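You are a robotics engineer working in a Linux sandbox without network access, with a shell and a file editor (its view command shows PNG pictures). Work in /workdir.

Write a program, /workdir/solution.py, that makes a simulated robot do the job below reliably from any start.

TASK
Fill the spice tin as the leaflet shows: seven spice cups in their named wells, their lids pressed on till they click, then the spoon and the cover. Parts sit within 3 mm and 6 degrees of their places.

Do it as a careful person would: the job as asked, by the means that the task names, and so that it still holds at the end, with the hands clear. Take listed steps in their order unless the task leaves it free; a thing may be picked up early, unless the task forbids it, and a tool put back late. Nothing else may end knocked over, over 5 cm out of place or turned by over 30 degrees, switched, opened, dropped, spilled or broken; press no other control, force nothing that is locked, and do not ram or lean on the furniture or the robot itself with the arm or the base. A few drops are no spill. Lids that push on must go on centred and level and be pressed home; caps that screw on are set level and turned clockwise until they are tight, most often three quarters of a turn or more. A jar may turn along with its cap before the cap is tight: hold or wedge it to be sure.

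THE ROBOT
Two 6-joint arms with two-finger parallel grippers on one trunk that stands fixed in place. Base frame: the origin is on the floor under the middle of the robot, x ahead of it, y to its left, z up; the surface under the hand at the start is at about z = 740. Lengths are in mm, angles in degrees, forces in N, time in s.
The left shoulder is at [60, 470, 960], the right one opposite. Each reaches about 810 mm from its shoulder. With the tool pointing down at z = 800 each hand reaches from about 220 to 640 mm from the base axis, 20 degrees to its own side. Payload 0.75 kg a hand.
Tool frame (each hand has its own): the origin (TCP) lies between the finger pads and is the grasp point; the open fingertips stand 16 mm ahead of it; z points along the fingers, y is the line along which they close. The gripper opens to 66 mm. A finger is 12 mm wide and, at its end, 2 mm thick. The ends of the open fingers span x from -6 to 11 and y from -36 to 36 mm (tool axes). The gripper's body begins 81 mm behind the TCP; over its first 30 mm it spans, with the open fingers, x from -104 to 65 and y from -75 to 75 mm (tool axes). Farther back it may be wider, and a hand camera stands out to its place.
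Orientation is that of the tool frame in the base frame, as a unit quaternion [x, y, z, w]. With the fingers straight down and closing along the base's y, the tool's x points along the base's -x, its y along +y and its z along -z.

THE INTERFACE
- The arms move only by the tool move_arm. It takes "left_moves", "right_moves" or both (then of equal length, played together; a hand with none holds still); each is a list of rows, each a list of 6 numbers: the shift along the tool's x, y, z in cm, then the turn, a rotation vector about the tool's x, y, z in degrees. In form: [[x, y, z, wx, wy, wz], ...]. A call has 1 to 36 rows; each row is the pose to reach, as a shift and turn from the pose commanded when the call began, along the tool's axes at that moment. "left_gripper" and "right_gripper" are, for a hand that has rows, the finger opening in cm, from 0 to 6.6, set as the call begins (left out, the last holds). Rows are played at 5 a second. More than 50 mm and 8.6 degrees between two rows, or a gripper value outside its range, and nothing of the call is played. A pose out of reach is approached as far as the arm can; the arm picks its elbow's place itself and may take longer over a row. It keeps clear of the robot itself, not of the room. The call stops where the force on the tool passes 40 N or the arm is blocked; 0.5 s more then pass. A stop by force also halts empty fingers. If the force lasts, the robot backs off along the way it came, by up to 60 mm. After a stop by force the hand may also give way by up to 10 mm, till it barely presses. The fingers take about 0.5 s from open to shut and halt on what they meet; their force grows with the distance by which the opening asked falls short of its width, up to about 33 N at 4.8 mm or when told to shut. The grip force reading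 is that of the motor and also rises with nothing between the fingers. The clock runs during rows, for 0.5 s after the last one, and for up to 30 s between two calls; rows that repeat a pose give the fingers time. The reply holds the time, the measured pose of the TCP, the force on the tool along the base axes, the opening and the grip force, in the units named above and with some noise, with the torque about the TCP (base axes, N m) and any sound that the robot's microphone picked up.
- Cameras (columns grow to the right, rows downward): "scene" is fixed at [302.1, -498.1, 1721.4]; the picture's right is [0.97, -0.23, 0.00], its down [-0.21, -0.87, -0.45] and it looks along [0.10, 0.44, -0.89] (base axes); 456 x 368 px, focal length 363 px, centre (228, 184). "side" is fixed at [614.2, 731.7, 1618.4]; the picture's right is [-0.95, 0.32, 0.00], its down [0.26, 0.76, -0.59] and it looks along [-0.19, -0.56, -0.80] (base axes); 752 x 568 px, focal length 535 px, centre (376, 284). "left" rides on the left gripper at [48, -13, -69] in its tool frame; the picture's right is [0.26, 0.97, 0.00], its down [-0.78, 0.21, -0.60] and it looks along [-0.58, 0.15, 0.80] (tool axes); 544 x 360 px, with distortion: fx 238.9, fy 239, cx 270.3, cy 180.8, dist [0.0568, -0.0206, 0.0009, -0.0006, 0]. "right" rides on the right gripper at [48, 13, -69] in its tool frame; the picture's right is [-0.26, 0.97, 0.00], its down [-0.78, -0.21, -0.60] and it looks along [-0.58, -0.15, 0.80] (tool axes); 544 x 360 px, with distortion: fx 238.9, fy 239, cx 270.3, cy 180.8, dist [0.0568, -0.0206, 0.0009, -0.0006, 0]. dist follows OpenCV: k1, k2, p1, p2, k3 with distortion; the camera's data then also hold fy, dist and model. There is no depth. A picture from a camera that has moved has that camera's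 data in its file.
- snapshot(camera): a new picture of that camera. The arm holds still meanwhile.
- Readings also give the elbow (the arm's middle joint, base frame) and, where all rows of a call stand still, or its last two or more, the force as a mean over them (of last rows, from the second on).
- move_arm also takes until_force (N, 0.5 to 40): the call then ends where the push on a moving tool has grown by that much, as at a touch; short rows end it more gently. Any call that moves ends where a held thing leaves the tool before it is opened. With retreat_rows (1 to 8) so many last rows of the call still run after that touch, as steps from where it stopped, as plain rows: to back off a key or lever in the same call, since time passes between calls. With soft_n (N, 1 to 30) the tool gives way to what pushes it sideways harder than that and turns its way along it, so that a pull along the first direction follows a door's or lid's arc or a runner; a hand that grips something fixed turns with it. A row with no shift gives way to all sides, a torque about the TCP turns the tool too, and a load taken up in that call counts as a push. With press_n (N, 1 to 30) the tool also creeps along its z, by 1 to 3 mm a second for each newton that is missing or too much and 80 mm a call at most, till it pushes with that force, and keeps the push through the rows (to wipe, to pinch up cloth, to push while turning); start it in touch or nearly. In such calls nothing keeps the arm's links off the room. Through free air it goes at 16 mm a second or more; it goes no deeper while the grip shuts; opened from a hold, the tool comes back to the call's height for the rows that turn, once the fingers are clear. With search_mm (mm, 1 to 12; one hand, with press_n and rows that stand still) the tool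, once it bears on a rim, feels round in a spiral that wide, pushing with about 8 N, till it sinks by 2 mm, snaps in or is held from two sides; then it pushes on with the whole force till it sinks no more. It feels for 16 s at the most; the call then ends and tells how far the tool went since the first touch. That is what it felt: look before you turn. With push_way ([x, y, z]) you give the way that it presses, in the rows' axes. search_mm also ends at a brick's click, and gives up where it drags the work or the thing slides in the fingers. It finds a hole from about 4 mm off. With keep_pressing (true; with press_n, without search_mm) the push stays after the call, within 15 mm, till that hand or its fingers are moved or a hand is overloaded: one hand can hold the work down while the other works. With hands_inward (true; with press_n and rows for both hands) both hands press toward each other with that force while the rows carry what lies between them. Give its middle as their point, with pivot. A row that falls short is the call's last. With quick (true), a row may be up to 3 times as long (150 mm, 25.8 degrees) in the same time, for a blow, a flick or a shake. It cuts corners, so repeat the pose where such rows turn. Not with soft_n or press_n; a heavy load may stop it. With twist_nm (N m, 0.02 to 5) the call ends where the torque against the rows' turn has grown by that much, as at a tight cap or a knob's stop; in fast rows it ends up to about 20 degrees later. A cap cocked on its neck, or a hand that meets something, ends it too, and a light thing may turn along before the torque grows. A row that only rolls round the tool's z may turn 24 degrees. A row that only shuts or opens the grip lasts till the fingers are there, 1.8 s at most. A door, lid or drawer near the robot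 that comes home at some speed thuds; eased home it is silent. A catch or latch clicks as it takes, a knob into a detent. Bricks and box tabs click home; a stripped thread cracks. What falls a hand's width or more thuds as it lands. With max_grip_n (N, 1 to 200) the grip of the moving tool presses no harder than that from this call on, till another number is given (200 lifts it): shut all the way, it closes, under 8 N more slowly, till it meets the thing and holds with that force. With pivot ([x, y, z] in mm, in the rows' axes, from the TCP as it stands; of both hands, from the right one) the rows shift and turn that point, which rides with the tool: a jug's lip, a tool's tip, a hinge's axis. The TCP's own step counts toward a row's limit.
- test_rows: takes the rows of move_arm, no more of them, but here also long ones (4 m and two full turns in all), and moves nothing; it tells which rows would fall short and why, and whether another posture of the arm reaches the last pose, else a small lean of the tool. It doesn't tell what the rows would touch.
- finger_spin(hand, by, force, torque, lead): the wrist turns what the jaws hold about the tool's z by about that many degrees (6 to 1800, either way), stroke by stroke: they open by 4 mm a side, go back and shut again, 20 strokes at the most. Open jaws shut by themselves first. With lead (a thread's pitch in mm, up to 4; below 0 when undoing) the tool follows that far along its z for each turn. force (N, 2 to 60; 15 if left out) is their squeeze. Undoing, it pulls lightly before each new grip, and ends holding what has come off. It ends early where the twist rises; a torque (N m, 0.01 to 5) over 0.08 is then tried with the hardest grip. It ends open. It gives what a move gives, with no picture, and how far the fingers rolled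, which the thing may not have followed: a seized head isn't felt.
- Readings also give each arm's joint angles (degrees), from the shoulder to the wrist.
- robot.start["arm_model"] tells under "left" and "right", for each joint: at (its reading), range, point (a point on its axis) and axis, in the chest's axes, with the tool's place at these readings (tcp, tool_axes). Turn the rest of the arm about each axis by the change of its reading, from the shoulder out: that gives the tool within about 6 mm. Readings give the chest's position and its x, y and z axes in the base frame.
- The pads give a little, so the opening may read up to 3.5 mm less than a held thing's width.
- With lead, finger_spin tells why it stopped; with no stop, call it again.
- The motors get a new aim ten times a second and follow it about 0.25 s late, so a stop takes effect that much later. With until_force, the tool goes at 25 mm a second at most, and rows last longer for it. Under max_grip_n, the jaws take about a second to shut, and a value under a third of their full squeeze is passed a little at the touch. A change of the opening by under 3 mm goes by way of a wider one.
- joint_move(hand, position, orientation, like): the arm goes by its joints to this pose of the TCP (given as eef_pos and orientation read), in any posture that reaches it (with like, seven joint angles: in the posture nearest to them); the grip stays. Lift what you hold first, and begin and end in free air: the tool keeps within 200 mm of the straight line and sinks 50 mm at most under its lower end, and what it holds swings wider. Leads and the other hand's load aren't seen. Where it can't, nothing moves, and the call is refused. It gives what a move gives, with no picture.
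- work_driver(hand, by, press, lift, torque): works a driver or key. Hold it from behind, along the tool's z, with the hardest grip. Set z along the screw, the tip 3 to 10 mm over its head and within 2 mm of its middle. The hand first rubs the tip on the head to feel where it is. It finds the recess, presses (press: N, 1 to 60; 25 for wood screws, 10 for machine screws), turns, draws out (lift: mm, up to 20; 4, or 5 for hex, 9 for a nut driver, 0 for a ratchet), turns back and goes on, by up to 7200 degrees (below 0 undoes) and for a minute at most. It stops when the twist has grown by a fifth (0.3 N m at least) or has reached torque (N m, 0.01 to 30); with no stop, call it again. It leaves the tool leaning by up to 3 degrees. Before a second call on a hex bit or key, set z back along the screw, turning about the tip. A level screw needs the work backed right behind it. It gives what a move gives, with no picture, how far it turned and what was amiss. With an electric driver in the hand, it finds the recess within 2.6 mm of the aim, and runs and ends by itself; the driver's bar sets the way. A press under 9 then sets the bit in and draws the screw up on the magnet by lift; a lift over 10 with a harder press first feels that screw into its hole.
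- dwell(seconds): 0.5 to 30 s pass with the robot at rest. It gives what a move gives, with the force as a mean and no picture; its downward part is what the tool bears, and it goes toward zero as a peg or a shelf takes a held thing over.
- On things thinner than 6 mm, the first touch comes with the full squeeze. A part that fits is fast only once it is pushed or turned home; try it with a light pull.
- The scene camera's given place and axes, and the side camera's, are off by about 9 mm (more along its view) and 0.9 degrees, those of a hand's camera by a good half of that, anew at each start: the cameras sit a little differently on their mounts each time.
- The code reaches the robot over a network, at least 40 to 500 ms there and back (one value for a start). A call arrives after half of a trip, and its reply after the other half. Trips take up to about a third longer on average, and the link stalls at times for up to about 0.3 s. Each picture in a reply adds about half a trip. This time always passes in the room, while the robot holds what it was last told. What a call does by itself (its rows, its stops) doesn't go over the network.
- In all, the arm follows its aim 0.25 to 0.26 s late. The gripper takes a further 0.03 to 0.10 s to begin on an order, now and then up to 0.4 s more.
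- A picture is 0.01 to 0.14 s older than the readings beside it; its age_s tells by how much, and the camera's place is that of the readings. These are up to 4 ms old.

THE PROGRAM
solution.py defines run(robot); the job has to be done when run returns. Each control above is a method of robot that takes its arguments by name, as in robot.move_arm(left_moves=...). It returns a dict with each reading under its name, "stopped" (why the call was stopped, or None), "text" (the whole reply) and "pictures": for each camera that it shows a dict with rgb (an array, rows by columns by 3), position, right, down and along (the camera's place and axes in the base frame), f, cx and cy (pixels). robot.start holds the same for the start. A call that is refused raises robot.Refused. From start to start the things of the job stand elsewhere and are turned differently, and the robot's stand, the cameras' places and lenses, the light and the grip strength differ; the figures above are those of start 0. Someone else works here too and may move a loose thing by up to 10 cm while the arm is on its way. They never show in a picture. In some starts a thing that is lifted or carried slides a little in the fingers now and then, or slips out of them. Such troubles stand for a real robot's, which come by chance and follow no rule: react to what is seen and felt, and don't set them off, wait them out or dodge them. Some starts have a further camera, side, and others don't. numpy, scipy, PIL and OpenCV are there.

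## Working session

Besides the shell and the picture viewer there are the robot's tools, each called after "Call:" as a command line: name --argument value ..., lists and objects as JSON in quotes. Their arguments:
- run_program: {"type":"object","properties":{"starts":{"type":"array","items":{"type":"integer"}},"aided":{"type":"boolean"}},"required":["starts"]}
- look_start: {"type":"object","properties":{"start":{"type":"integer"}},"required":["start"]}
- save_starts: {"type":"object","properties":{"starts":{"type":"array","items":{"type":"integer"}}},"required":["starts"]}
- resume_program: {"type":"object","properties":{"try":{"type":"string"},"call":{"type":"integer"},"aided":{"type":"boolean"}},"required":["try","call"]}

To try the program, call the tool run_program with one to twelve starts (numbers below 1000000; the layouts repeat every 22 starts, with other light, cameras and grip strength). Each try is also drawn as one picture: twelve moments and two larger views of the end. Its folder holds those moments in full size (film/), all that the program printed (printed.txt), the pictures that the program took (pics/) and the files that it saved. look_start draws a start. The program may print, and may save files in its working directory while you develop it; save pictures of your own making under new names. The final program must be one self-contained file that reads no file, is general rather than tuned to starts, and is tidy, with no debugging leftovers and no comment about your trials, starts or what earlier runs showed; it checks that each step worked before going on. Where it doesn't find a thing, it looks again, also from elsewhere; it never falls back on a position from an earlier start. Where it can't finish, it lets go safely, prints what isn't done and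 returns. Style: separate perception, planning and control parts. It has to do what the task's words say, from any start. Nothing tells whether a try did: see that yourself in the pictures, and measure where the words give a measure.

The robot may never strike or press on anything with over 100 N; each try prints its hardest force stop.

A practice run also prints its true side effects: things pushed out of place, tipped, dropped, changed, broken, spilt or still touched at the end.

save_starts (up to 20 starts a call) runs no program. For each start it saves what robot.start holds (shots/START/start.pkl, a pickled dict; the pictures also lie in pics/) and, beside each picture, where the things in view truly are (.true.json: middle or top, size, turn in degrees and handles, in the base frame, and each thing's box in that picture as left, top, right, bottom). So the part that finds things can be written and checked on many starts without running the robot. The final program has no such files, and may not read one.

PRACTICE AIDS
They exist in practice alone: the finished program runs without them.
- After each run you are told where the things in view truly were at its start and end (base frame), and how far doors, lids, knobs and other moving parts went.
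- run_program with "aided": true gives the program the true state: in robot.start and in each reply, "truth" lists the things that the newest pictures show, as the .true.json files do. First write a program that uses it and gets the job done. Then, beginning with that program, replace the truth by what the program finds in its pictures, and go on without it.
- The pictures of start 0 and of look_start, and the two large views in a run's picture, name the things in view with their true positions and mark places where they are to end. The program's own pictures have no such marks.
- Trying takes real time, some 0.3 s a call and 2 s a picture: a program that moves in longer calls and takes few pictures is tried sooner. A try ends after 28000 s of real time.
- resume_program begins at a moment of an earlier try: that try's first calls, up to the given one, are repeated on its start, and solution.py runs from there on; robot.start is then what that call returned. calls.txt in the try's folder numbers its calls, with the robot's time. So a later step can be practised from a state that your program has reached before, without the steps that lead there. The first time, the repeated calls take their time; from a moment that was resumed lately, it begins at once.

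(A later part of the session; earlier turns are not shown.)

```bash
cd /workdir && cat src/65_scout.py src/70_job.py
```

```text
# ======================================================================================================================
# Control: looking about
# ======================================================================================================================

class Rig:
    """The two arms. One works at a time, while the other rests out of its way."""

    def __init__(self, robot):
        self.arms = {hand: Arm(robot, hand) for hand in HANDS}
        self.arm = self.arms["left"]

    def rest(self):
        self.arm.get_in_step()
        self.arm.travel(rest_pose(self.arm.hand), opening=66)

    def use(self, hand):
        if hand != self.arm.hand:
            self.rest()
            self.arm = self.arms[hand]
        self.arm.get_in_step()
        return self.arm


class Scout:
    """Carries the hand cameras over the table and keeps the world up to date."""

    def __init__(self, rig, world):
        self.rig, self.world = rig, world
        self.last_view = {}

    def look_from(self, hand, pose):
        arm = self.rig.use(hand)
        arm.travel(pose, opening=66)
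        self.last_view[hand] = arm.look()
        return self.last_view[hand]

    def seek_tin(self, hand):
        """Looks from one place after another. Yields each view that shows the tin, and its fit."""
        for y, x in itertools.product((60, -40, 160), (450, 380, 520)):
            pose = swung(hand, np.array([x, y + SIDE[hand] * 110, 1010.0]), 15 * DEG, 35 * DEG)
            if reachable(hand, pose):
                view = self.look_from(hand, pose)
                fit = find_tin(view, [x + 70, y], 280)
                if fit:
                    yield view, fit

    def calibrate_arm(self, hand):
        """Calibrates an arm by views of the tin. Gives the tin's pose and those views."""
        for count, (view, fit) in zip((7, 8, 10), self.seek_tin(hand)):
            views = [view] + [self.look_from(hand, pose) for pose in calibration_poses(view, fit.pose.p, count)]
            tin, agreeing = calibrate(views, [fit] + [find_tin(v, fit.pose.p, 150) for v in views[1:]])
            if agreeing >= 6:
                return tin, refreshed(views)
        raise Setback("the %s camera does not show the tin plainly" % hand)

    def survey(self, hand, centre, points, earlier, count, height):
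        """Views of those of the points that lie within a hand's range."""
        points = points[norm((points - shoulder(hand))[:, :2]) < 780] + 20 * UP
        if not len(points):
            return []
        poses = survey_poses(self.last_view[hand], centre, points, earlier, count, height)
        return [self.look_from(hand, pose) for pose in poses]

    def survey_side(self, hand, centre, earlier, height):
        points = centre + np.array([[x, SIDE[hand] * y, 0] for x in range(-290, 330, 36) for y in range(0, 600, 40)])
        return self.survey(hand, centre, points, earlier, 9, height)

    def get_bearings(self):
        """Calibrates both arms and looks for the parts. Tells whether all were found."""
        world, tins, table_tints, views = self.world, {}, {}, []
        for hand in reversed(HANDS):
            tins[hand], own = self.calibrate_arm(hand)
            table_tints[hand] = tint_at(own, tins[hand].p + ring(60) * 145)
            views += own + self.survey_side(hand, tins[hand].p, own, 260)
        world.tin = levelled(match_waists({hand: arm.calibration for hand, arm in self.rig.arms.items()}, tins))
        world.take_stock(refreshed(views), table_tints)
        for hand, height in (("left", 210), ("right", 210), ("right", 300), ("left", 300)):
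            if world.missing():
                views += self.survey_side(hand, world.tin.p, views, height)
                world.take_stock(views, table_tints)
        return not world.missing()

    def find_tin_again(self):
        world = self.world
        for hand in sorted(HANDS, key=lambda hand: hand != self.rig.arm.hand):
            views = self.survey(hand, world.tin.p, plan_grid(world.tin.p, 180, 30.0).reshape(-1, 3), [], 3, 220)
            fits = [fit for fit in (track_tin(view, world.tin, world.filled, view.free) for view in views) if fit]
            if fits:
                world.tin = levelled(max(fits, key=lambda fit: fit.support * fit.seen).pose)
                return
        raise Impasse("the tin is not to be found")

    def find_again(self, thing):
        """Looks for a thing ever farther from where it was last known to be."""
        world, views = self.world, []
        near, far = sorted(HANDS, key=lambda hand: norm(thing.foot - shoulder(hand)))
        for hand, reach, count, height in ((near, 120, 3, 190), (far, 200, 3, 230), (near, 700, 8, 260),
                                           (far, 700, 8, 260)):
            points = plan_grid(thing.foot, reach, 30.0).reshape(-1, 3)
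            points = points[[world.table.from_edge(point) > -40 for point in points]]
            views += self.survey(hand, world.tin.p, points, views, count, height)
            if world.locate(thing, views):
                return
        raise Impasse("the %s is not to be found" % thing)

    def measure_bowl(self, spoon):
        """Finds which way the spoon faces in its stand."""
        hands = sorted(HANDS, key=lambda hand: norm(spoon.foot - shoulder(hand)))
        hand, pose = overhead_pose({hand: self.rig.arms[hand].calibration.mount for hand in hands}, spoon.foot)
        if hand is None:
            raise Impasse("the spoon is out of reach")
        view = self.look_from(hand, pose)
        foot = self.world.sighting(spoon, view, 125)
        if foot is None:
            self.find_again(spoon)
        else:
            spoon.foot, spoon.facing = foot, bowl_bearing(view, foot) if norm(foot - spoon.foot) < 20 else None


# ======================================================================================================================
# Control: the job
# ======================================================================================================================

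class Job:
    HOPS = ((0, 0), (0, 0), (2, 0), (-2, 0), (0, 2), (0, -2), (4, 0), (-4, 0))      # along and across the pads

    def __init__(self, robot):
        self.rig, self.world = Rig(robot), World()
        self.scout = Scout(self.rig, self.world)
        self.hold = None
        self.troubled = False      # by a setback not yet recovered from

    @property
    def arm(self):
        return self.rig.arm

    def fill_tin(self):
        world = self.world
        if not self.persist(self.scout.get_bearings, 2):
            raise Impasse("not found: " + (", ".join(world.missing()) if world.tin else "tin"))
        for name in WELLS:
            self.bring(world.named(name), cup_place(name))
            world.filled.append(name)
        for _ in WELLS:
            lid, name = Planner(world).next_lid(self.arm.hand)
            self.bring(lid, lid_place(name))
            world.lidded.append(name)
        self.bring(world.named("spoon"), SPOON_PLACE)
        world.has_spoon = True
        self.bring(world.named("cover"), COVER_PLACE)
        world.has_cover = True

    def persist(self, step, times):
        """Repeats a step until it tells of success, and recovers from its setbacks. Tells whether that came about."""
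        for _ in range(times):
            try:
                if self.troubled:
                    self.recover()
                self.troubled = False
                if step():
                    return True
            except Setback as setback:
                print("Setback: %s." % setback)
                self.troubled = True
        return False

    def bring(self, thing, place):
        """Gets a thing to its place, by as many legs and tries as that takes."""
        def advance():
            if thing.in_place:
                return self.check(thing, place)
            if self.hold:
                self.put()
            else:
                self.fetch(thing, place)
            return False

        if not self.persist(advance, 24):
            raise Impasse("the %s won't go to its place" % thing)

    def fetch(self, thing, place):
        """Plans the thing's next leg and takes hold of it, unless something else has to be done first."""
        if thing.shape is SPOON and thing.facing is None:
            self.scout.measure_bowl(thing)
            return
        if thing.shape is CUP and thing.facing is not None:
            self.stand_up(thing)
            return
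        leg = Planner(self.world).route(thing, place)
        is_far = min(norm((thing.foot - shoulder(hand))[:2]) for hand in HANDS) > 700
        if leg.cost == np.inf and thing.shape is CUP and is_far:
            self.draw_in(thing)
        elif leg.cost == np.inf:
            self.tow(thing, place)
        elif self.close_in(thing, leg):
            self.hold = Hold(thing, leg, self.grasp(thing, leg))
            self.arm.load = thing.shape.grip.weight
            self.world.take_up(thing)

    def close_in(self, thing, leg):
        """Looks at a thing from over its grip, and tells whether it stands where the leg was planned for."""
        pose, planned = grip_pose(thing.shape, thing.foot, leg.pick_head, leg.lean), thing.foot
        view = self.scout.look_from(leg.hand, aloft(pose.shifted(UP * HOVER)))
        self.world.follow_changes(view)
        foot = pinpoint(view, thing.shape, thing.foot, 20)
        if foot is None:
            self.scout.find_again(thing)
        else:
            thing.foot = foot
        if foot is None or norm(foot - planned) > 15:
            thing.facing = None
            return False
        return Planner(self.world).stance_cost(leg.hand, thing.shape, foot, leg.pick_head, leg.lean,
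                                               thing.shape.grip.wide) < np.inf

    def grasp(self, thing, leg):
        """From over a thing: takes a close look at it, and takes hold of it. Gives its pose in the tool frame."""
        arm, shape, grip = self.arm, thing.shape, thing.shape.grip
        arm.line(grip_pose(shape, thing.foot + UP * (shape.height - grip.tip + 17), leg.pick_head, leg.lean),
                 opening=grip.wide)
        foot = pinpoint(arm.look(), shape, thing.foot, 8)
        if foot is None:
            raise Setback("the %s is not where it was" % thing)
        thing.foot = foot
        self.pinch(shape, grip_pose(shape, foot, leg.pick_head, leg.lean))
        part = arm.pose.inverse() @ Pose(thing.foot)
        return part.shifted([0, -part(UP * (grip.tip + grip.depth))[1], 0])

    def pinch(self, shape, pose):
        """Lowers the open fingers round a shape and shuts them."""
        arm, grip = self.arm, shape.grip
        arm.settle(pose.shifted(UP * (shape.height - grip.tip + 5)), 1.5)
        if arm.lower(pose, slack=5.5) > 5:
            raise Setback("the fingers met something on their way down")
        arm.relax()
        arm.set_fingers(0, grip.squeeze)
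        if not grip.held[0] < arm.opening < grip.held[1]:
            raise Setback("the fingers got no proper hold")

    def stand_up(self, cup):
        """Looks how a fallen cup has come to rest, and turns it unless it stands by now."""
        self.scout.find_again(cup)
        if cup.facing is None:
            return
        turn = Planner(self.world).righting(cup)
        if turn.cost == np.inf:
            raise Impasse("the %s has fallen over where it can't be taken" % cup)
        arm = self.rig.use(turn.hand)
        arm.travel(aloft(turn.start), opening=66)
        self.pinch(FALLEN_CUP, turn.start)
        arm.travel(turn.end.shifted(UP * 15))
        arm.lower(turn.end)
        cup.foot = at_height(turn.end.p, 0)
        self.let_go(FALLEN_CUP.grip)

    def draw_in(self, cup):
        """Slides a cup nearer that stands too far off for a proper grip, once a look has confirmed just where."""
        turn, planned = Planner(self.world).drawing_in(cup), cup.foot
        if turn.cost == np.inf:
            raise Impasse("the %s is out of reach" % cup)
        foot = pinpoint(self.scout.look_from(turn.hand, aloft(turn.start)), CUP, planned, 20)
        if foot is None:
            self.scout.find_again(cup)
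        elif norm(foot - planned) > 3:
            cup.foot = foot
        else:
            self.arm.set_fingers(FAR_CUP.grip.wide)
            self.pinch(FAR_CUP, turn.start.shifted(foot - planned))
            self.arm.line(turn.end, step=4, learn=False)
            cup.foot = at_height(planned + turn.end.p - turn.start.p, 0)
            self.let_go(FAR_CUP.grip)

    def tow(self, thing, place):
        """Pulls the tin by its rim to where a thing's place is within reach."""
        slide = Planner(self.world).towing(thing, place)
        if slide.cost == np.inf:
            raise Impasse("the %s or its place is out of reach" % thing)
        leg, planned = slide.leg, self.world.tin(slide.leg.place.foot)
        view = self.scout.look_from(leg.hand, aloft(grip_pose(RIM, planned, leg.pick_head, leg.lean)))
        foot = self.look_at_tin(view, view.free)(leg.place.foot)
        if norm(foot - planned) < 10:
            self.arm.line(grip_pose(RIM, foot + UP * 50, leg.pick_head, leg.lean), opening=RIM.grip.wide)
            self.pinch(RIM, grip_pose(RIM, foot, leg.pick_head, leg.lean))
            start = self.arm.pose
            self.arm.drag(slide.shift)
            self.world.tin = self.world.tin.shifted((self.arm.pose.p - start.p) * [1, 1, 0])
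            self.let_go(RIM.grip)
            view = self.arm.look()
            self.look_at_tin(view, view.free)

    def look_at_tin(self, view, free):
        """Brings the tin's pose up to date, stepping back if too little of it shows. Gives it just as it was seen."""
        arm, world = self.arm, self.world
        fit = track_tin(view, world.tin, world.filled, free)
        if fit is None:
            path = [arm.q] + vantage_path(view, free, world.tin.p)
            arm.follow(path)
            fit = track_tin(arm.look(), world.tin, world.filled, free)
            arm.follow(path[::-1])
        if fit is None:
            if self.hold:
                self.set_aside()
            self.scout.find_tin_again()
            raise Setback("the tin was lost from sight")
        world.tin = levelled(fit.pose)
        return fit.pose

    def take_aim(self):
        """Measures the held thing and its place in one picture. Gives the tool's pose that joins the two."""
        hold, view = self.hold, self.arm.look()
        shape, place = hold.thing.shape, hold.leg.place
        hold.part = fit_held(view, shape, hold.part)
        free = seen_past(view, shape, hold.part)
        foot = self.look_at_tin(view, free)(place.foot) if place.in_tin else place.foot
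        if place.in_tin and shape is LID:
            seat = UP * (LID_SEAT - WELL_FLOOR)
            cup = fit_part(view, CUP, foot - seat, 2, doubt=spread(1, 0.5, 0.01), free=free)
            foot = cup.pose(seat) if cup.support > 0.7 and cup.seen > 0.3 else foot
        return hold.tool_at(foot)

    def put(self):
        """Carries the held thing to the end of its leg, seats it there and lets it go.

        What does not go in is set aside for a fresh grip; a lid soon, as the pressing may tilt it in the fingers.
        """
        hold, arm, planner = self.hold, self.arm, Planner(self.world)
        thing, place = hold.thing, hold.leg.place
        foot = planner.foot_of(place)
        end = hold.tool_at(foot)
        arm.follow(planner.carry_path(arm.hand, arm.pose, end, arm.opening, hold.corners()))
        for hop in self.HOPS[:2] if thing.shape is LID else self.HOPS:
            if not self.holds():
                raise Setback("the %s slipped out of the fingers" % thing)
            goal = self.take_aim()
            if norm((goal.p - end.p)[:2]) > 8:
                raise Setback("the %s did not arrive over its place" % thing)
            goal = goal.shifted(rot_z(hold.leg.put_head)[:, :2] @ hop)
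            arm.settle(goal.shifted(UP * (place.entry + 4)), 1 if place.entry else 3, hold.part.p)
            if self.seat(goal):
                self.world.set_down(thing, np.r_[(arm.pose @ hold.part).p[:2], foot[2]], place.in_tin)
                self.hold = None
                self.let_go(thing.shape.grip)
                return
            arm.relax()
            arm.line(goal.shifted(UP * (place.entry + 20)), step=8)
        if place.in_tin:
            self.set_aside()
        raise Setback("the %s does not go in" % thing)

    def seat(self, goal):
        """Lowers the held thing and presses it home: a lid until it clicks. Tells whether it went in."""
        arm, place = self.arm, self.hold.leg.place
        arm.sounds.clear()
        short = arm.lower(goal.shifted(-UP))
        if place.in_tin and self.hold.thing.shape is LID:
            for force in (4, 4, 4, 4, 4, 4):
                clicked = arm.heard("snap")
                arm.press(force)
                if clicked:
                    break
            return arm.heard("snap")
        if short > 3:
            arm.press(3)
            short = arm.lower(goal.shifted(-UP))
        return short < max(6, place.entry / 2)

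    def let_go(self, grip):
        self.arm.load = 0
        self.arm.relax()
        self.arm.set_fingers(grip.loose)
        self.arm.line(aloft(self.arm.pose.shifted(UP * 50)), step=15)
        self.arm.set_fingers(66)

    def check(self, thing, place):
        """Looks whether a thing that was let go sits in its place. If not, it is to be fetched again."""
        view, shape = self.arm.look(), thing.shape
        tin = self.world.tin if shape is COVER else self.look_at_tin(view, view.free)
        foot = tin(place.foot)
        if shape is LID:
            return True      # its click has told that it is home
        if shape is SPOON:
            seated = socket_is_filled(view, tin)
        else:
            fit = fit_part(view, shape, foot, 8, rises=(0, 5, 10), doubt=spread(3, 3, 3))
            seated = fit.support > 0.55 and norm(fit.pose.p - foot) < 4 and tilt_of(fit.pose) * shape.radius < 2.5
            foot = fit.pose.p if fit.support > 0.55 else at_height(foot, 0)
        if not seated:
            self.world.set_down(thing, foot)
        return seated

    def holds(self):
        low, high = self.hold.thing.shape.grip.held
        return low - 2 < self.arm.opening < high + 2

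    def set_aside(self):
        self.hold.leg = Planner(self.world).parking(self.hold)
        self.put()

    def recover(self):
        """After a setback: gets the hand into free air, finds what it has lost, and plans anew for what it holds."""
        arm = self.arm
        lost = self.hold.thing if self.hold and not self.holds() else None
        if lost:
            self.world.set_down(lost, at_height(arm.pose.p, 0))
            self.hold, arm.load = None, 0
        arm.relax()
        if not self.hold:
            arm.set_fingers(min(arm.opening + 10, 66))
        arm.line(aloft(arm.pose), step=12, learn=False)
        arm.get_in_step()
        if lost:
            self.scout.find_again(lost)
        elif self.hold:
            planner, place = Planner(self.world), self.hold.leg.place
            leg = planner.onward(self.hold, place) if place.in_tin else NO_LEG
            self.hold.leg = leg if leg.cost < np.inf else planner.parking(self.hold)

    def stand_down(self):
        """Puts down what is held and takes the hand away."""
        if self.hold:
            self.set_aside()
        self.rig.rest()
        return True


def run(robot):
    job = Job(robot)
    for stage in (job.fill_tin, lambda: job.persist(job.stand_down, 4)):
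        try:
            stage()
        except (Impasse, robot.Refused) as trouble:
            print("Giving up: %s." % trouble)
    print("Not done: " + "; ".join(job.world.undone()) if job.world.undone() else "The tin is filled and covered.")
```

```bash
cd /workdir && cat src/55_plan.py src/60_arm.py
```

```text
# ======================================================================================================================
# Planning: which hand takes a part, how it holds it, and the way it carries it
# ======================================================================================================================

PLATFORM_FRONT, PLATFORM_TOP = 180.0, 838.0       # the robot's own base plate
LEANS = np.array([6, 14, 22, 28, 33, 38, 43, 50, 57]) * DEG
SWINGS = np.r_[12:90:6, 90:181:15, -12:-90:-6, -90:-170:-15] * DEG
HOVER = 85.0                                      # how far over a grip the hand looks and arrives

# Where a part is to go: its foot there (in the tin's frame, if `in_tin`), and how deep it sinks in on the way.
Place = namedtuple("Place", "foot entry in_tin")

# One hand's carrying of a part: the lean of the fingers, and the bearing of that lean at either end.
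Leg = namedtuple("Leg", "cost hand lean pick_head put_head place")
NO_LEG = Leg(np.inf, *[None] * 5)

# A shift of the tin by a pinch on its rim. The leg's place is that of the pinch.
Slide = namedtuple("Slide", "cost leg shift")

# The turning of a fallen cup, or the sliding of a far one: the tool's poses to take it and to let it go.
Turn = namedtuple("Turn", "cost hand start end")


def grip_pose(shape, foot, head, lean):
    axes = tool_axes(head, lean)
    middle = foot + UP * (shape.grip.tip + shape.grip.depth * np.cos(lean) + 6 * abs(np.sin(lean)))
    return Pose(middle - axes @ [3, 0, 16 - shape.grip.depth], axes)


@dataclass
class Hold:
    """A thing in the fingers, and the leg that it is on."""
    thing: Thing
    leg: Leg
    part: Pose      # its foot, in the tool frame

    def corners(self):
        return self.part(cylinder(*self.thing.shape.solids[0]))

    def tool_at(self, foot):
        """The tool's pose at the end of the leg, with the thing upright and its foot at this point."""
        axes = tool_axes(self.leg.put_head, self.leg.lean)
        axes = rot(np.cross(axes @ self.part.R[:, 2], UP)) @ axes
        return Pose(foot - axes @ self.part.p, axes)


def swing_of(hand, point, head):
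    return wrap(SIDE[hand] * (bearing(point - shoulder(hand)) - head))


def cheapest(options):
    return min(options, key=lambda option: option.cost, default=NO_LEG)


class Planner:
    """Plans for the world as it stands at one moment."""

    def __init__(self, world):
        self.world, self.solids, self.known = world, world.solids(), {}

    def foot_of(self, place):
        return self.world.tin(place.foot) if place.in_tin else place.foot

    def clearance(self, points, but=None):
        """Each point's distance from the surroundings, leaving out what stands right at `but`."""
        def beside(places):
            return abs(norm(places[..., None, :2] - self.solids[:, :2]) - self.solids[:, 2])

        x, y, z = points.T
        gaps = np.maximum(beside(points) - self.solids[:, 3], z[:, None] - self.solids[:, 4])
        front, low, high = self.world.leaflet
        return np.min([(gaps if but is None else gaps[:, beside(but) > 5]).min(1), z - TABLE,
                       np.maximum(x - PLATFORM_FRONT, z - PLATFORM_TOP) - 5,
                       np.max([front + 0.45 * (z - TABLE) - x, low - y, y - high], axis=0)], axis=0)

    def stance_cost(self, hand, shape, foot, head, lean, opening):
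        """How awkward a grip is: the nearer to joint limits and to other things, the more. Infinite if it can't be."""
        key = hand, shape.grip, tuple(foot), head, lean, opening
            self.known[key] = np.inf
            pose = grip_pose(shape, foot, head, lean)
            if reachable(hand, pose):
                q = np.array([inverse(hand, pose), inverse(hand, aloft(pose.shifted(UP * HOVER)))])
                slack = np.minimum(q - JOINT_LOW, JOINT_HIGH - q).min(0)
                gaps = self.clearance(pose(hand_points(opening)), but=foot)
                gap = min(gaps.min(), gaps[-len(HAND_BODY):].min() - 6)
                if slack.min() > 0 and gap > 1:
                    self.known[key] = 20 / (gap + 1) + 3 * np.sum(np.exp(-slack / (8 * DEG)))

    def head_choices(self, hand, thing, start, end):
        """The heads to pick and to put with, and an extra cost for each pair of them."""
        if thing.facing is None:
            picks, puts = (bearing(foot - shoulder(hand)) - SIDE[hand] * SWINGS for foot in (start, end))
            return picks, puts, 0
        # Shut on its flat sides the spoon turns to suit the fingers; its edges have to be met squarely.
        quarters, slants = np.array([(k, s) for k in range(4) for s in (range(-30, 31, 10) if k % 2 == 0 else [0])]).T
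        extra = np.where((quarters[:, None] - np.arange(4)) % 2, np.inf, 0)
        extra += (4 * (quarters % 2) + abs(slants) / 15)[:, None]
        puts = bearing(self.world.tin.R[:, 0]) + np.arange(4) * 90 * DEG
        return thing.facing + (90 * quarters + slants) * DEG, puts, extra

    def direct(self, thing, place, start=None, hands=HANDS):
        """The best single leg for a thing."""
        start, end, grip, legs = thing.foot if start is None else start, self.foot_of(place), thing.shape.grip, []
        for hand in hands:
            if norm((np.array([start, end]) - shoulder(hand))[:, :2]).max() > 780:
                continue
            picks, puts, extra = self.head_choices(hand, thing, start, end)
            a, b = swing_of(hand, start, picks)[:, None], swing_of(hand, end, puts)
            extra = extra + np.where(a * b > 0, 0.4 * (abs(a) + abs(b)) + 3 * (a < 0), np.inf)
            for lean in LEANS:
                putting = [self.stance_cost(hand, thing.shape, end, head, lean, grip.loose) for head in puts]
                if min(putting) < np.inf:
                    picking = [self.stance_cost(hand, thing.shape, start, head, lean, grip.wide) for head in picks]
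                    cost = extra + ((lean - 24 * DEG) / (14 * DEG)) ** 2 + np.add.outer(picking, putting)
                    i, j = np.unravel_index(cost.argmin(), cost.shape)
                    legs.append(Leg(cost[i, j], hand, lean, picks[i], puts[j], place))
        return cheapest(legs)

    def free_spots(self, thing):
        """Places on the table with room for a thing."""
        world, radius = self.world, thing.shape.radius
        spots = plan_grid(world.tin.p, 560, 20.0).reshape(-1, 3)
        spots = spots[(spots[:, 0] < world.leaflet[0] - radius - 30) & (world.room_at(spots, but=thing) > radius + 22)]
        return [foot for foot in spots if world.table.from_edge(foot) > radius + 18]

    def relay(self, thing, place):
        """The first of two legs: to a spot on the table from which the thing can be taken on."""
        spots, legs = self.free_spots(thing), []
        first = min(HANDS, key=lambda hand: norm(thing.foot - shoulder(hand)))
        for second in HANDS:
            def awkwardness(foot):
                stretch = sum((norm((foot - shoulder(hand))[:2]) - 480) ** 2 for hand in (first, second))
                return stretch / 200 + 0.2 * norm(foot - thing.foot) - min(self.world.room_at(foot, thing), 80)

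            for foot in sorted(spots, key=awkwardness)[:12:3]:
                onward = self.direct(thing, place, foot, [second])
                if onward.cost < np.inf:
                    leg = self.direct(thing, Place(foot, 0, False), hands=[first])
                    legs.append(leg._replace(cost=leg.cost + onward.cost))
        return cheapest(legs)

    def route(self, thing, place):
        """The leg to do next for a thing: straight to its place, or else to a spot on the way."""
        leg = self.direct(thing, place)
        return leg if leg.cost < 25 or thing.shape is SPOON else cheapest([leg, self.relay(thing, place)])

    def with_tin_shifted(self, shift):
        world = copy.copy(self.world)
        world.tin = world.tin.shifted(shift)
        return Planner(world)

    def towing(self, thing, place):
        """The first of one or two slides that take the tin just far enough for the thing to be put in."""
        shifts = [way * length for length in range(20, 150, 15) for way in ring(36) if self.tin_has_room(way * length)]
        slides, best = [self.sliding(shift) for shift in shifts], NO_LEG
        for shift, slide in zip(shifts, slides):
            if slide.cost < best.cost and self.helps(shift, thing, place):
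                best = slide
        for shift in shifts:
            if best.cost == np.inf and self.helps(shift, thing, place):
                best = cheapest(s._replace(cost=s.cost + self.with_tin_shifted(s.shift).sliding(shift - s.shift).cost)
                                for s in slides if s.cost < np.inf)
        return best

    def helps(self, shift, thing, place):
        return self.with_tin_shifted(shift - 10 * unit(shift)).route(thing, place).cost < np.inf

    def tin_has_room(self, shift):
        world = self.world
        track = world.tin.p + np.outer([0.25, 0.5, 0.75, 1], shift)
        return (all(norm((track - t.foot)[:, :2]).min() > TIN_RADIUS + t.shape.radius + 8 for t in world.things)
                and world.table.from_edge(track[-1]) > TIN_RADIUS - 10
                and track[-1, 0] < world.leaflet[0] - TIN_RADIUS - 20)

    def sliding(self, shift):
        """The best way to pull the tin along, or else to push it."""
        if not self.tin_has_room(shift):
            return NO_LEG
        tin, slides = self.world.tin, []
        for hand, pushes, slant, side, lean in itertools.product(HANDS, (0, 1), range(-24, 25, 8), (-90, 90), LEANS):
            around = bearing(shift) + (180 + slant / 3 if pushes else slant) * DEG
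            foot, head = tin.p + RIM_RADIUS * heading(around), around + side * DEG
            if reachable(hand, grip_pose(RIM, foot + shift, head, lean)):
                leg = Leg(self.stance_cost(hand, RIM, foot, head, lean, RIM.grip.wide), hand, lean, head, head,
                          Place(tin.inverse()(foot), 0, True))
                slides.append(Slide(leg.cost + 3 * lean + 8 * pushes + abs(slant) / 6 + norm(shift) / 12, leg, shift))
        return cheapest(slides)

    def righting(self, cup):
        """The best way to tip a fallen cup back until it settles on its foot, or else to lay it handy for that.

        The fingers shut on its sides, or a quarter turn from that on the top of its ends, by which it can't be tipped.
        """
        def cost_of(hand, *stance):
            return self.stance_cost(hand, FALLEN_CUP, *stance, FALLEN_CUP.grip.wide)

        spots = sorted(self.free_spots(cup), key=lambda p: norm(p - cup.foot) - 4 * min(self.world.room_at(p, cup), 80))
        turns = []
        for hand, quarter, lean in itertools.product(HANDS, range(4), np.r_[LEANS, -LEANS]):
            across, rise, tips = quarter * 90 * DEG, UP * 18 * (quarter % 2), {0, (70, 0, -70, 0)[quarter] * DEG}
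            start = cup.foot + rise, cup.facing + across, lean
            if cost_of(hand, *start) == np.inf:
                continue
            for foot, tip, mouth in itertools.product(spots[:60:8], tips, np.arange(0, 360, 30) * DEG):
                end = foot + rise, mouth + across, lean + tip
                later = 0 if tip else 50 + cost_of(hand, foot, mouth + np.pi, 33 * DEG)
                turns.append(Turn(cost_of(hand, *start) + cost_of(hand, *end) + later + norm(foot - cup.foot) / 50,
                                  hand, grip_pose(FALLEN_CUP, *start), grip_pose(FALLEN_CUP, *end)))
        return cheapest(turns)

    def drawing_in(self, cup):
        """The best way to slide a cup nearer from the end of the reach, pinched short of its middle if need be."""
        hand, turns = min(HANDS, key=lambda hand: norm(cup.foot - shoulder(hand))), []
        outward = bearing(cup.foot - shoulder(hand))
        slide = max((-40 * heading(outward + veer * DEG) for veer in (0, -20, 20, -40, 40, -60, 60)),
                    key=lambda way: min(self.world.room_at(cup.foot + way, but=cup), CUP.radius + 12))
        for short, swing, lean in itertools.product(range(19), range(-12, 13, 3), range(42, 53, 2)):
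            head = outward + swing * DEG
            stances = [(cup.foot - short * heading(head) + s * slide, head, (lean - 10 * s) * DEG) for s in (0, 0.5, 1)]
            cost = max(self.stance_cost(hand, FAR_CUP, *stance, FAR_CUP.grip.wide) for stance in stances)
            turns.append(Turn(cost + (short / 8) ** 2, hand, *(grip_pose(FAR_CUP, *stance) for stance in stances[::2])))
        return cheapest(turns)

    def onward(self, hold, place):
        """The leg under way, led to a place anew with the grip that it has."""
        leg, thing, end, legs = hold.leg, hold.thing, self.foot_of(place), []
        for head in self.head_choices(leg.hand, thing, end, end)[1]:
            swing = swing_of(leg.hand, end, head)
            faces_right = thing.facing is None or abs(wrap(head - leg.put_head, np.pi)) < 45 * DEG
            if faces_right and swing * swing_of(leg.hand, thing.foot, leg.pick_head) > 0:
                cost = self.stance_cost(leg.hand, thing.shape, end, head, leg.lean, thing.shape.grip.loose)
                legs.append(leg._replace(cost=cost + 0.4 * abs(swing), put_head=head, place=place))
        return cheapest(legs)

    def parking(self, hold):
        """The leg under way, led to a free spot near where it began. The spoon goes back into its stand."""
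        thing = hold.thing
        spots = [] if thing.shape is SPOON else self.free_spots(thing)
        for foot in sorted(spots, key=lambda foot: norm(foot - thing.foot)):
            leg = self.onward(hold, Place(foot, 0, False))
            if leg.cost < np.inf:
                return leg
        return hold.leg._replace(put_head=hold.leg.pick_head, place=Place(thing.foot, 19, False))

    def next_lid(self, hand):
        """The lid to fetch next and its well, so that few lids have to change hands, and `hand` goes on if it can."""
        lids, names = self.world.all_of(LID), [name for name in self.world.filled if name not in self.world.lidded]
        legs = [[self.direct(lid, lid_place(name)) for name in names] for lid in lids]
        costs = np.minimum([[leg.cost for leg in row] for row in legs], 30)
        i, j = min(zip(*linear_sum_assignment(costs)),
                   key=lambda pair: costs[pair] + 10 * (legs[pair[0]][pair[1]].hand != hand))
        return lids[i], names[j]

    def carry_path(self, hand, start, goal, opening, load):
        """Carries a load (its corners in the tool frame) upright, and no higher than need be, to over a pose."""
        wrists = [pose([0, 0, -HAND_LENGTH]) - shoulder(hand) for pose in (start, goal)]
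        a, b = (np.array([bearing(w), norm(w[:2]), (bearing(pose.R[:, 0]) - bearing(w)) % (2 * np.pi)])
                for w, pose in zip(wrists, (start, goal)))
        points = np.vstack([hand_points(opening)[::2], load])
        lowest, best = start(load)[:, 2].min() - TABLE, (-np.inf, None)
        for height, pull in sorted(itertools.product(range(58, 140, 10), (0, 50, 100, 160, -50)),
                                   key=lambda choice: choice[0] + 0.25 * abs(choice[1])):
            poses = []
            for s in eased(max((norm(goal.p - start.p) + 2 * abs(pull)) / 28, abs(b - a)[::2].sum() / (6 * DEG))):
                around, out, swing = a + (b - a) * s
                axes = rot_z(around + swing - a[0] - a[2]) @ start.R
                wrist = heading(around) * (out - 4 * s * (1 - s) * pull) + UP * (wrists[0][2] + height - lowest)
                poses.append(Pose(shoulder(hand) + wrist + axes[:, 2] * HAND_LENGTH, axes))
            gap = min(self.clearance(pose(points)).min() - 20 * (not reachable(hand, pose)) for pose in poses)
            best = max(best, (gap, poses), key=lambda option: option[0])
            if gap > 10:
                break
        return straight_path(hand, start, Pose(np.r_[start.p[:2], best[1][0].p[2]], start.R), 15) + [
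            inverse(hand, pose) for pose in best[1]]


def cup_place(name):
    return Place(WELLS[name] + UP * WELL_FLOOR, 14, True)


def lid_place(name):
    return Place(WELLS[name] + UP * LID_SEAT, 5, True)


SPOON_PLACE, COVER_PLACE = Place(SOCKET + UP * 12, 22, True), Place(UP * 14, 15, True)


# ======================================================================================================================
# Control: one soft arm
# ======================================================================================================================

class Setback(Exception):
    """A step did not work; it may be tried again."""


class Impasse(Exception):
    """The job can't go on."""


class Arm:
    """Moves one arm so that it arrives in spite of its joints' sag and friction. All poses are calibrated ones."""

    SMALLEST_TURN = np.array([0.04, 0.08, 0.1, 0.1, 0.1, 0.3]) * DEG
    HARDEST_PULL = 14.0

    def __init__(self, robot, hand):
        self.robot, self.hand, self.calibration = robot, hand, Calibration(hand)
        self.aim = None                   # the joint angles of the pose last commanded
        self.in_step = False              # whether the robot is known to hold that very aim
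        self.bias = np.zeros((2, 6))      # what the model of sag and friction has been found to miss
        self.load = 0.0                   # the weight in the fingers, N
        self.sounds = []
        self.take(robot.start)

    def take(self, reply):
        """Keeps a reply's readings; the finely read TCP sharpens the coarsely read joint angles."""
        q = np.radians(np.delete(reply[self.hand + "_joint angles"], 2))
        J, miss = jacobian(self.hand, q), reply[self.hand + "_eef_pos"] - forward(self.hand, q).p
        self.reading = q + np.linalg.solve(J.T @ J + np.eye(6) * (5 / DEG) ** 2, J.T @ miss)
        self.opening = reply[self.hand + "_gripper_width"]
        self.force = np.array(reply[self.hand + "_contact_force"])
        if reply.get("heard"):
            self.sounds.append(str(reply["heard"]))

    @property
    def q(self):
        return self.reading + self.calibration.offset

    @property
    def pose(self):
        return forward(self.hand, self.q)

    def heard(self, sound):
        return any(sound in heard for heard in self.sounds)

    def look(self):
        return View(self.robot.snapshot(camera=self.hand)["pictures"][self.hand], self.calibration, self.opening)

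    def get_in_step(self):
        """Rows count from the commanded pose, which only a move to an absolute pose makes known. Needs free air."""
        if not self.in_step:
            pose = forward(self.hand, self.reading).shifted(5 * UP)
            aim = inverse(self.hand, pose)
            self.take(self.robot.joint_move(hand=self.hand, position=pose.p.tolist(),
                                            orientation=Rotation.from_matrix(pose.R).as_quat().tolist(),
                                            like=np.insert(aim / DEG, 2, 0).tolist()))
            self.aim, self.in_step = aim, True

    def play(self, aims, opening=None, **options):
        """Commands a list of joint aims, cut into rows and calls of lawful length."""
        steps = []
        for a, b in zip([self.aim] + list(aims), aims):
            step = forward(self.hand, a).step_to(forward(self.hand, b))
            count = int(max(norm(step[:3]) / 44, norm(step[3:]) / (7.5 * DEG))) + 1
            steps += list(np.linspace(a, b, count + 1)[1:])
        if opening is not None:
            options[self.hand + "_gripper"] = opening / 10
        for part in np.array_split(steps, (len(steps) + 35) // 36):
            origin = forward(self.hand, self.aim)
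            rows = [origin.step_to(forward(self.hand, q)) / np.repeat([10, DEG], 3) for q in part]
            reply = self.robot.move_arm(**{self.hand + "_moves": np.round(rows, 5).tolist()}, **options)
            self.take(reply)
            self.aim = part[-1]
            if reply["stopped"]:
                self.aim, self.in_step = self.reading, False
                raise Setback("the move stopped: %s" % reply["stopped"])

    def bend(self, q, force, point=(0, 0, 0)):
        """How far the joints give to a force on the tool."""
        return jacobian(self.hand, q, point).T @ force / STIFFNESS

    def lag(self, q):
        """How far each joint sags, and how far it trails its aim through friction."""
        arm_lever = (2 * UPPER_ARM * np.sin(q[1] + UPPER_ARM_BEND) + 1.2 * FOREARM * np.sin(q[1] + q[2])
                     + 77 * np.sin(q[1] + q[2] + q[4])) / 1000
        hand_lever = np.sin(q[1] + q[2]) * np.sin(q[3]) * np.sin(q[4])
        sag = np.array([0, 1.63 * arm_lever, 0.53, -0.6 * hand_lever, 0, 0]) * DEG + self.bend(q, -self.load * UP)
        return sag, np.array([0.31, 0.14 + 0.87 * arm_lever, 0.45, 0.13, 0.12, 0.3]) * DEG

    def follow(self, path, learn=True, **options):
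        """Goes along a list of joint angles. `learn` is for moves that end in free air.

        A joint that turns is aimed ahead by its friction; one that is to stay is aimed where it is.
        """
        goal, way, aims = self.reading, np.zeros(6), []
        for q in np.array(path) - self.calibration.offset:
            turns = (abs(q - goal) > self.SMALLEST_TURN) | ((q - goal) * way > 0)
            way, goal = np.where(turns, np.sign(q - goal), way), np.where(turns, q, goal)
            sag, trail = self.lag(goal) + self.bias
            aims.append(goal - sag + trail * way)
        self.play(aims, **options)
        if learn:
            self.bias += 0.06 * np.clip(self.reading - goal, -0.5 * DEG, 0.5 * DEG) * [abs(way), -way]

    def line(self, goal, step=20, **options):
        self.follow(straight_path(self.hand, self.pose, goal, step), **options)

    def travel(self, goal, **options):
        self.follow(travel_path(self.hand, self.pose, goal), **options)

    def settle(self, goal, within, point=(0, 0, 0)):
        """Goes to a pose, and corrects until a point that rides with the tool is that near its place."""
        for _ in range(3):
            self.line(goal)
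            if norm((self.pose(point) - goal(point)) * [1, 1, 0.3]) < within:
                break

    def lower(self, goal, slack=3):
        """Goes down to a pose in short steps, unless something is in the way. Tells how far short the tool stays."""
        drop = self.pose.p[2] - goal.p[2]
        for left in np.linspace(drop, 0, int(abs(drop) / 11) + 2)[1:]:
            self.line(goal.shifted(UP * left), step=5, learn=False)
            if self.pose.p[2] - goal.p[2] > left + slack:
                break
        return self.pose.p[2] - goal.p[2]

    def press(self, force):
        """Adds to the downward push."""
        self.play([self.aim + self.bend(self.q, -force * UP)] * 2)

    def drag(self, shift):
        """Slides a heavy thing over the table, pulling the harder the farther the tool stays behind."""
        start, pull = self.pose, np.zeros(3)
        for share in [*np.linspace(0, 1, int(norm(shift) / 10) + 2)[1:], 1, 1]:
            goal = start.shifted(share * shift)
            q = inverse(self.hand, goal)
            self.follow([q + self.bend(q, pull)] * 2, learn=False)
            J = jacobian(self.hand, q)[:2]
            pull[:2] += 0.7 * np.linalg.solve(J / STIFFNESS @ J.T, (goal.p - self.pose.p)[:2])
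            pull *= self.HARDEST_PULL / max(norm(pull), self.HARDEST_PULL)

    def relax(self):
        """Takes any push off, so that the tool stays where it is."""
        self.follow([self.q] * 2, learn=False)

    def set_fingers(self, opening, squeeze=200):
        self.play([self.aim], opening=opening, max_grip_n=squeeze)
```

```bash
cd /workdir && cat dev/P.py dev/Q.py dev/f.py dev/h.py dev/plain.py dev/build.sh; ls dev; ls runs/037_start200; ls runs/037_start200/pics | tail -50 | tr '\n' ' '; cat runs/037_start200/printed.txt
```

```text
from S import *
import json,os
from PIL import Image
def pic(f):
    p=json.load(open(f[:-4]+'.json'));p['rgb']=np.array(Image.open(f).convert('RGB'));return p
def files(run,hand):
    return [f for f in sorted(glob.glob('/workdir/runs/%s/pics/*_%s.png'%(run,hand))) if not f.endswith('000_%s.png'%hand)]
def view(f,C=None,opening=66):
    hand='left' if 'left' in f.split('/')[-1] else 'right'
    return View(pic(f),C or Calibration(hand),opening)
def distinct():
    seen=set()
    for f in sorted(glob.glob('/workdir/runs/*/ev.pkl'),reverse=True):
        run=f.split('/')[-2];n=run.split('start')[1]
        if n not in seen and run>='016':seen.add(n);yield run
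def degrade(p,gain=1,blur=0,sheen=0):
    p=dict(p);im=p['rgb'].astype(np.float32)
    if sheen:im=(im**2.2+sheen**2.2)**(1/2.2)
    if blur:im=cv2.GaussianBlur(im**2.2,(0,0),blur)**(1/2.2)
    p['rgb']=np.clip(im*gain,0,254).round().astype(np.uint8);return p
def lview(L,i,C=None,**k):
    l=L.pics[i];p=dict(l['pic']);p['rgb']=cv2.imdecode(np.frombuffer(p['rgb'],np.uint8),1);v=View(degrade(p,**k) if k else p,C or L.C[l['hand']],l['opening']);v.truth=l['truth'];v.idx=i;v.hand=l['hand'];return v
def calsets(L):
    out=[];cur=None
    for e in L.ev:
        if e['name']=='find_tin':
            i=e['args'][0][1]
            if e['args'][2]==280:cur=[i];out.append(cur)
            else:cur.append(i)
    return [c for c in out if len(c)>3]
def tin_of(L):return next(L.events('take_stock'))['world'].tin
def stocks(which=None,all=False,**kw):
    for k,o in enumerate(pickle.load(open('/workdir/tmp/stock.pkl','rb'))):
        if which is None or o['n'] in which:
            L=Log(o['run']);C={h:Calibration(h,o['err'][h]) for h in HANDS}
            o['L'],o['C'],o['k']=L,C,k;o['tin']=Pose(*o['tin'])
            yield o,[lview(L,i,C[L.pics[i]['hand']],**kw) for i in (o['idx'] if all else o['idx'][:o['first']])]
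from P import *
def calib(run,hand):
    C=Calibration(hand);V=[view(f,C) for f in files(run,hand)[:8]];fit=find_tin(V[0],[520,60],280)
    tin,n=calibrate(V,[fit]+[find_tin(v,fit.pose.p,150) for v in V[1:]]);print(tin.p,n);return C
# faults: {(shape, nth put of that shape): (kind, arg)}
PLANS={
13:{('LID',2):('off',(0,5,0)),('LID',6):('off',(0,-5,0)),'spoon':(60,70,0),'cover':(-50,-70,0)},
14:{('SPOON',1):('off',(0,4.5,0)),'spoon':(-40,-80,0),'cover':(60,0,0),('COVER',1):('off',(0,6,0))},
16:{('SPOON',1):('off',(4.5,0,0)),('COVER',1):('blind',0),('LID',3):('off',(0,-5,0))},
19:{('SPOON',1):('off',(0,-4.5,0)),('COVER',1):('off',(0,-6,0)),('LID',3):('off',(-5,0,0))},
20:{('SPOON',1):('off',(-4.5,0,0)),'cover':(0,-90,0)},
}
_bring=Job.bring
def bring(j,t,p):
    if t.name in FT['plan']:say('## FAULT moved');t.foot=t.foot+FT['plan'][t.name]
    return _bring(j,t,p)
Job.bring=bring
FT=dict(n={},now=None,blind=0,off=None)
_put=Job.put
def put(j):
    k=plain(j.hold.thing.shape)[1];FT['n'][k]=FT['n'].get(k,0)+1;f=FT['plan'].get((k,FT['n'][k]));FT['now']=f
    if f:
        say('## FAULT',f)
        if f[0]=='tin':j.world.tin=Pose(j.world.tin.p+[f[1][0],f[1][1],0],rot_z(f[1][2]*DEG)@j.world.tin.R)
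        if f[0]=='blind':FT['blind']=2
    return _put(j)
Job.put=put
_follow=Arm.follow
def follow(a,path,**k):
    f=FT['now']
    if f and f[0]=='slip':
        FT['now']=None;_follow(a,path[:f[1]],**k);a.set_fingers(min(a.opening+6,66));a.line(a.pose.shifted(UP*20));a.set_fingers(0,20);a.in_step=False;raise Setback('injected slip')
    return _follow(a,path,**k)
Arm.follow=follow
_aim=Job.take_aim
def take_aim(j):
    f,FT['now']=FT['now'],None
    if f and f[0]=='impasse':raise Impasse('injected')
    g=_aim(j)
    return g.shifted(np.array(f[1])) if f and f[0]=='off' else g
Job.take_aim=take_aim
_tt=track_tin
def track_tin(*a):
    if FT['blind']:FT['blind']-=1;return None
    return _tt(*a)
_run2=run
def run(robot):
    k=min(KEYS,key=lambda k:norm(np.array(KEYS[k])-robot.start['left_eef_pos']));FT['plan']=PLANS.get(k,{});say('start',k);_run2(robot)
import pickle,time,traceback
np.set_printoptions(precision=1,suppress=True,linewidth=250)
EV=[];PICS=[];ST=dict(t=0,call=0,depth=0,truth=[]);TR=open('trace.txt','w',buffering=1)
def say(*a):print('%4d %4d'%(ST['t'],ST['call']),' '*ST['depth'],*a,file=TR)
def short(x):
    n=type(x).__name__
    if n=='View':return 'v%s'%getattr(x,'idx','?')
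    if n=='Fit':return 'fit(%s t%.1f s%.2f/%.2f)'%(x.pose.p,tilt_of(x.pose)/DEG,x.support,x.seen)
    if n=='Pose':return str(x.p)
    if n=='Thing':return '%s%s'%(x.name,x.foot)
    if n=='Leg':return 'leg(%s c%.0f l%.0f h%.0f>%.0f %s)'%(x.hand,x.cost,x.lean/DEG,x.pick_head/DEG,x.put_head/DEG,'tin' if x.place.in_tin else x.place.foot) if x.hand else 'noleg'
    if n=='Shape':return plain(x)[1] or '?'
    if isinstance(x,np.ndarray):return str(x) if x.size<4 else ''
    if isinstance(x,(float,np.floating)):return '%.2f'%x
    if isinstance(x,(str,int,bool,np.generic)) or x is None:return str(x)
    return ''
def watch(owner,name,enter=False,quiet=False):
    f=owner[name] if isinstance(owner,dict) else getattr(owner,name)
    def g(*a,**k):
        e=dict(name=name,args=plain(a),kw=plain(k),t=ST['t'],call=ST['call'],pic=len(PICS)-1);EV.append(e);s=' '.join(filter(None,map(short,a)))
        if enter:
            j=ST['job'];e.update(world=plain(j.world),hold=plain(j.hold),hand=j.arm.hand,arms={h:dict(errors=A.calibration.errors,aim=A.aim,bias=A.bias.copy(),in_step=A.in_step) for h,A in j.rig.arms.items()})
            say(name.upper(),s);ST['depth']+=1
        try:r=f(*a,**k)
        except Exception as x:say('!!',name,repr(x));raise
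        finally:ST['depth']-=enter
        e['out']=plain(r)
        if not enter and not quiet:say(name,s,'->',short(r),*([a[0].pose.p,'F',a[0].force,'w',a[0].opening] if owner is Arm else []))
        elif enter and r is not None:say('=',short(r))
        return r
    if isinstance(owner,dict):owner[name]=g
    else:setattr(owner,name,g)
class Proxy:
    def __init__(s,r):s.r=r;s.start=r.start;s.Refused=r.Refused
    def __getattr__(s,n):
        def g(**k):
            r=getattr(s.r,n)(**k);ST['t']=r.get('time',ST['t']);ST['call']+=1;ST['reply']=r
            if r.get('heard') or r.get('stopped'):say('**',r.get('heard'),r.get('stopped'))
            return r
        return g
_look=Arm.look
def look(a):
    v=_look(a);r=ST['reply'];v.idx=len(PICS);p=dict(r['pictures'][a.hand]);p['rgb']=cv2.imencode('.png',p['rgb'],[16,1])[1].tobytes();T=r.get('truth') or []
    PICS.append(dict(hand=a.hand,pic=p,opening=a.opening,truth=T,t=ST['t']));t=min(T,key=lambda t:norm(t['centre']-a.pose.p),default=None)
    say('look v%d'%v.idx,a.hand,a.pose.p,'w',a.opening,*([t['name'],t['centre'],'tilt',t['tilt']] if t else []));return v
Arm.look=look
for n in 'fit_part track_tin find_tin fit_held bowl_bearing socket_is_filled'.split():watch(globals(),n)
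for n in 'settle lower press set_fingers drag'.split():watch(Arm,n)
for n in 'bring close_in grasp tow put check recover set_aside'.split():watch(Job,n,True)
for n in 'calibrate_arm find_again find_tin_again measure_bowl'.split():watch(Scout,n,True)
watch(World,'take_stock',True)
_fc=World.follow_changes
def fc(w,v):
    b=[t.foot for t in w.things];r=_fc(w,v)
    for t,f in zip(w.things,b):
        if t.foot is not f:say('MOVED',t.name,f,t.foot)
    return r
World.follow_changes=fc
_init=Job.__init__
def init(j,r):_init(j,r);ST['job']=j
Job.__init__=init
_run=run
def run(robot):
    try:_run(Proxy(robot))
    except Exception:say(traceback.format_exc());print(traceback.format_exc()[-400:])
    finally:pickle.dump(dict(ev=EV,pics=PICS,errors={h:a.calibration.errors for h,a in ST['job'].rig.arms.items()}),open('ev.pkl','wb'))
SHAPES=dict(CUP=CUP,LID=LID,SPOON=SPOON,STAND=STAND,COVER=COVER)
def plain(x):
    n=type(x).__name__
    if n=='View':return ('@View',getattr(x,'idx',None))
    if n=='Shape':return ('@Shape',next((k for k,v in SHAPES.items() if v is x),None))
    if n in('Pose','Thing','World','Hold'):return ('@obj',n,plain(x.__dict__))
    if n in('Place','Leg','Fit','Spot','Grip'):return ('@nt',n,[plain(v) for v in x])
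    if isinstance(x,np.ndarray):return x.copy() if x.size<3000 else None
    if isinstance(x,dict):return {k:plain(v) for k,v in x.items()}
    if isinstance(x,(list,tuple)):return [plain(v) for v in x]
    if isinstance(x,(str,int,float,bool,np.generic)) or x is None:return x
    return n
def unplain(x,V=None):
    if isinstance(x,tuple):
        if x[0]=='@View':return V(x[1]) if V and x[1] is not None else None
        if x[0]=='@Shape':return SHAPES.get(x[1])
        if x[0]=='@nt':return globals()[x[1]](*unplain(x[2],V))
        o=object.__new__(globals()[x[1]]);o.__dict__.update(unplain(x[2],V));return o
    if isinstance(x,dict):return {k:unplain(v,V) for k,v in x.items()}
    if isinstance(x,list):return [unplain(v,V) for v in x]
    return x
cd /workdir; if [ "$1" = final ]; then cat src/*.py > solution.py; else cat src/*.py dev/plain.py dev/h.py "$@" > solution.py; fi; python -m py_compile solution.py && python -m pyflakes solution.py 2>/dev/null
H.py
M.py
P.py
Q.py
S.py
arm0.py
base.py
build.sh
common.py
ed.py
f.py
f2.py
f3.py
f4.py
fing.py
fit0.py
fit1.py
h.py
keys.py
kin.py
last.sh
lint.py
plain.py
r48.sh
recal.py
rz.py
sl.py
st.py
t.py
t1.py
t10.py
t11.py
t12.py
t13.py
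t14.py
t15.py
t16.py
t17.py
t18.py
t19.py
t2.py
t20.py
t21.py
t22.py
t23.py
t24.py
t25.py
t26.py
t3.py
t30.py
t31.py
t32.py
t33.py
t34.py
t35.py
t36.py
t37.py
t38.py
t39.py
t4.py
t40.py
t41.py
t42.py
t43.py
t44.py
t45.py
t46.py
t47.py
t48.py
t49.py
t5.py
t50.py
t51.py
t52.py
t53.py
t6.py
t60.py
t61.py
t62.py
t63.py
t64.py
t65.py
t7.py
t8.py
t9.py
x.py
x2.py
calls.txt
film
film.png
pics
printed.txt
solution.py
683_right.json 683_right.png 685_right.json 685_right.png 687_right.json 687_right.png 689_right.json 689_right.png 691_right.json 691_right.png 693_right.json 693_right.png 695_right.json 695_right.png 697_right.json 697_right.png 699_right.json 699_right.png 701_right.json 701_right.png 703_right.json 703_right.png 706_right.json 706_right.png 708_right.json 708_right.png 710_right.json 710_right.png 712_right.json 712_right.png 714_right.json 714_right.png 716_right.json 716_right.png 718_right.json 718_right.png 720_right.json 720_right.png 722_right.json 722_right.png 724_right.json 724_right.png 726_right.json 726_right.png 728_right.json 728_right.png 730_right.json 730_right.png 732_right.json 732_right.png Setback: the cardamom cup is not where it was.
Setback: the move stopped: stopped in row 16 (right hand): the held thing left the tool; the commanded pose is now the measured one.
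Giving up: the cover won't go to its place.
Not done: the cover is not on
```

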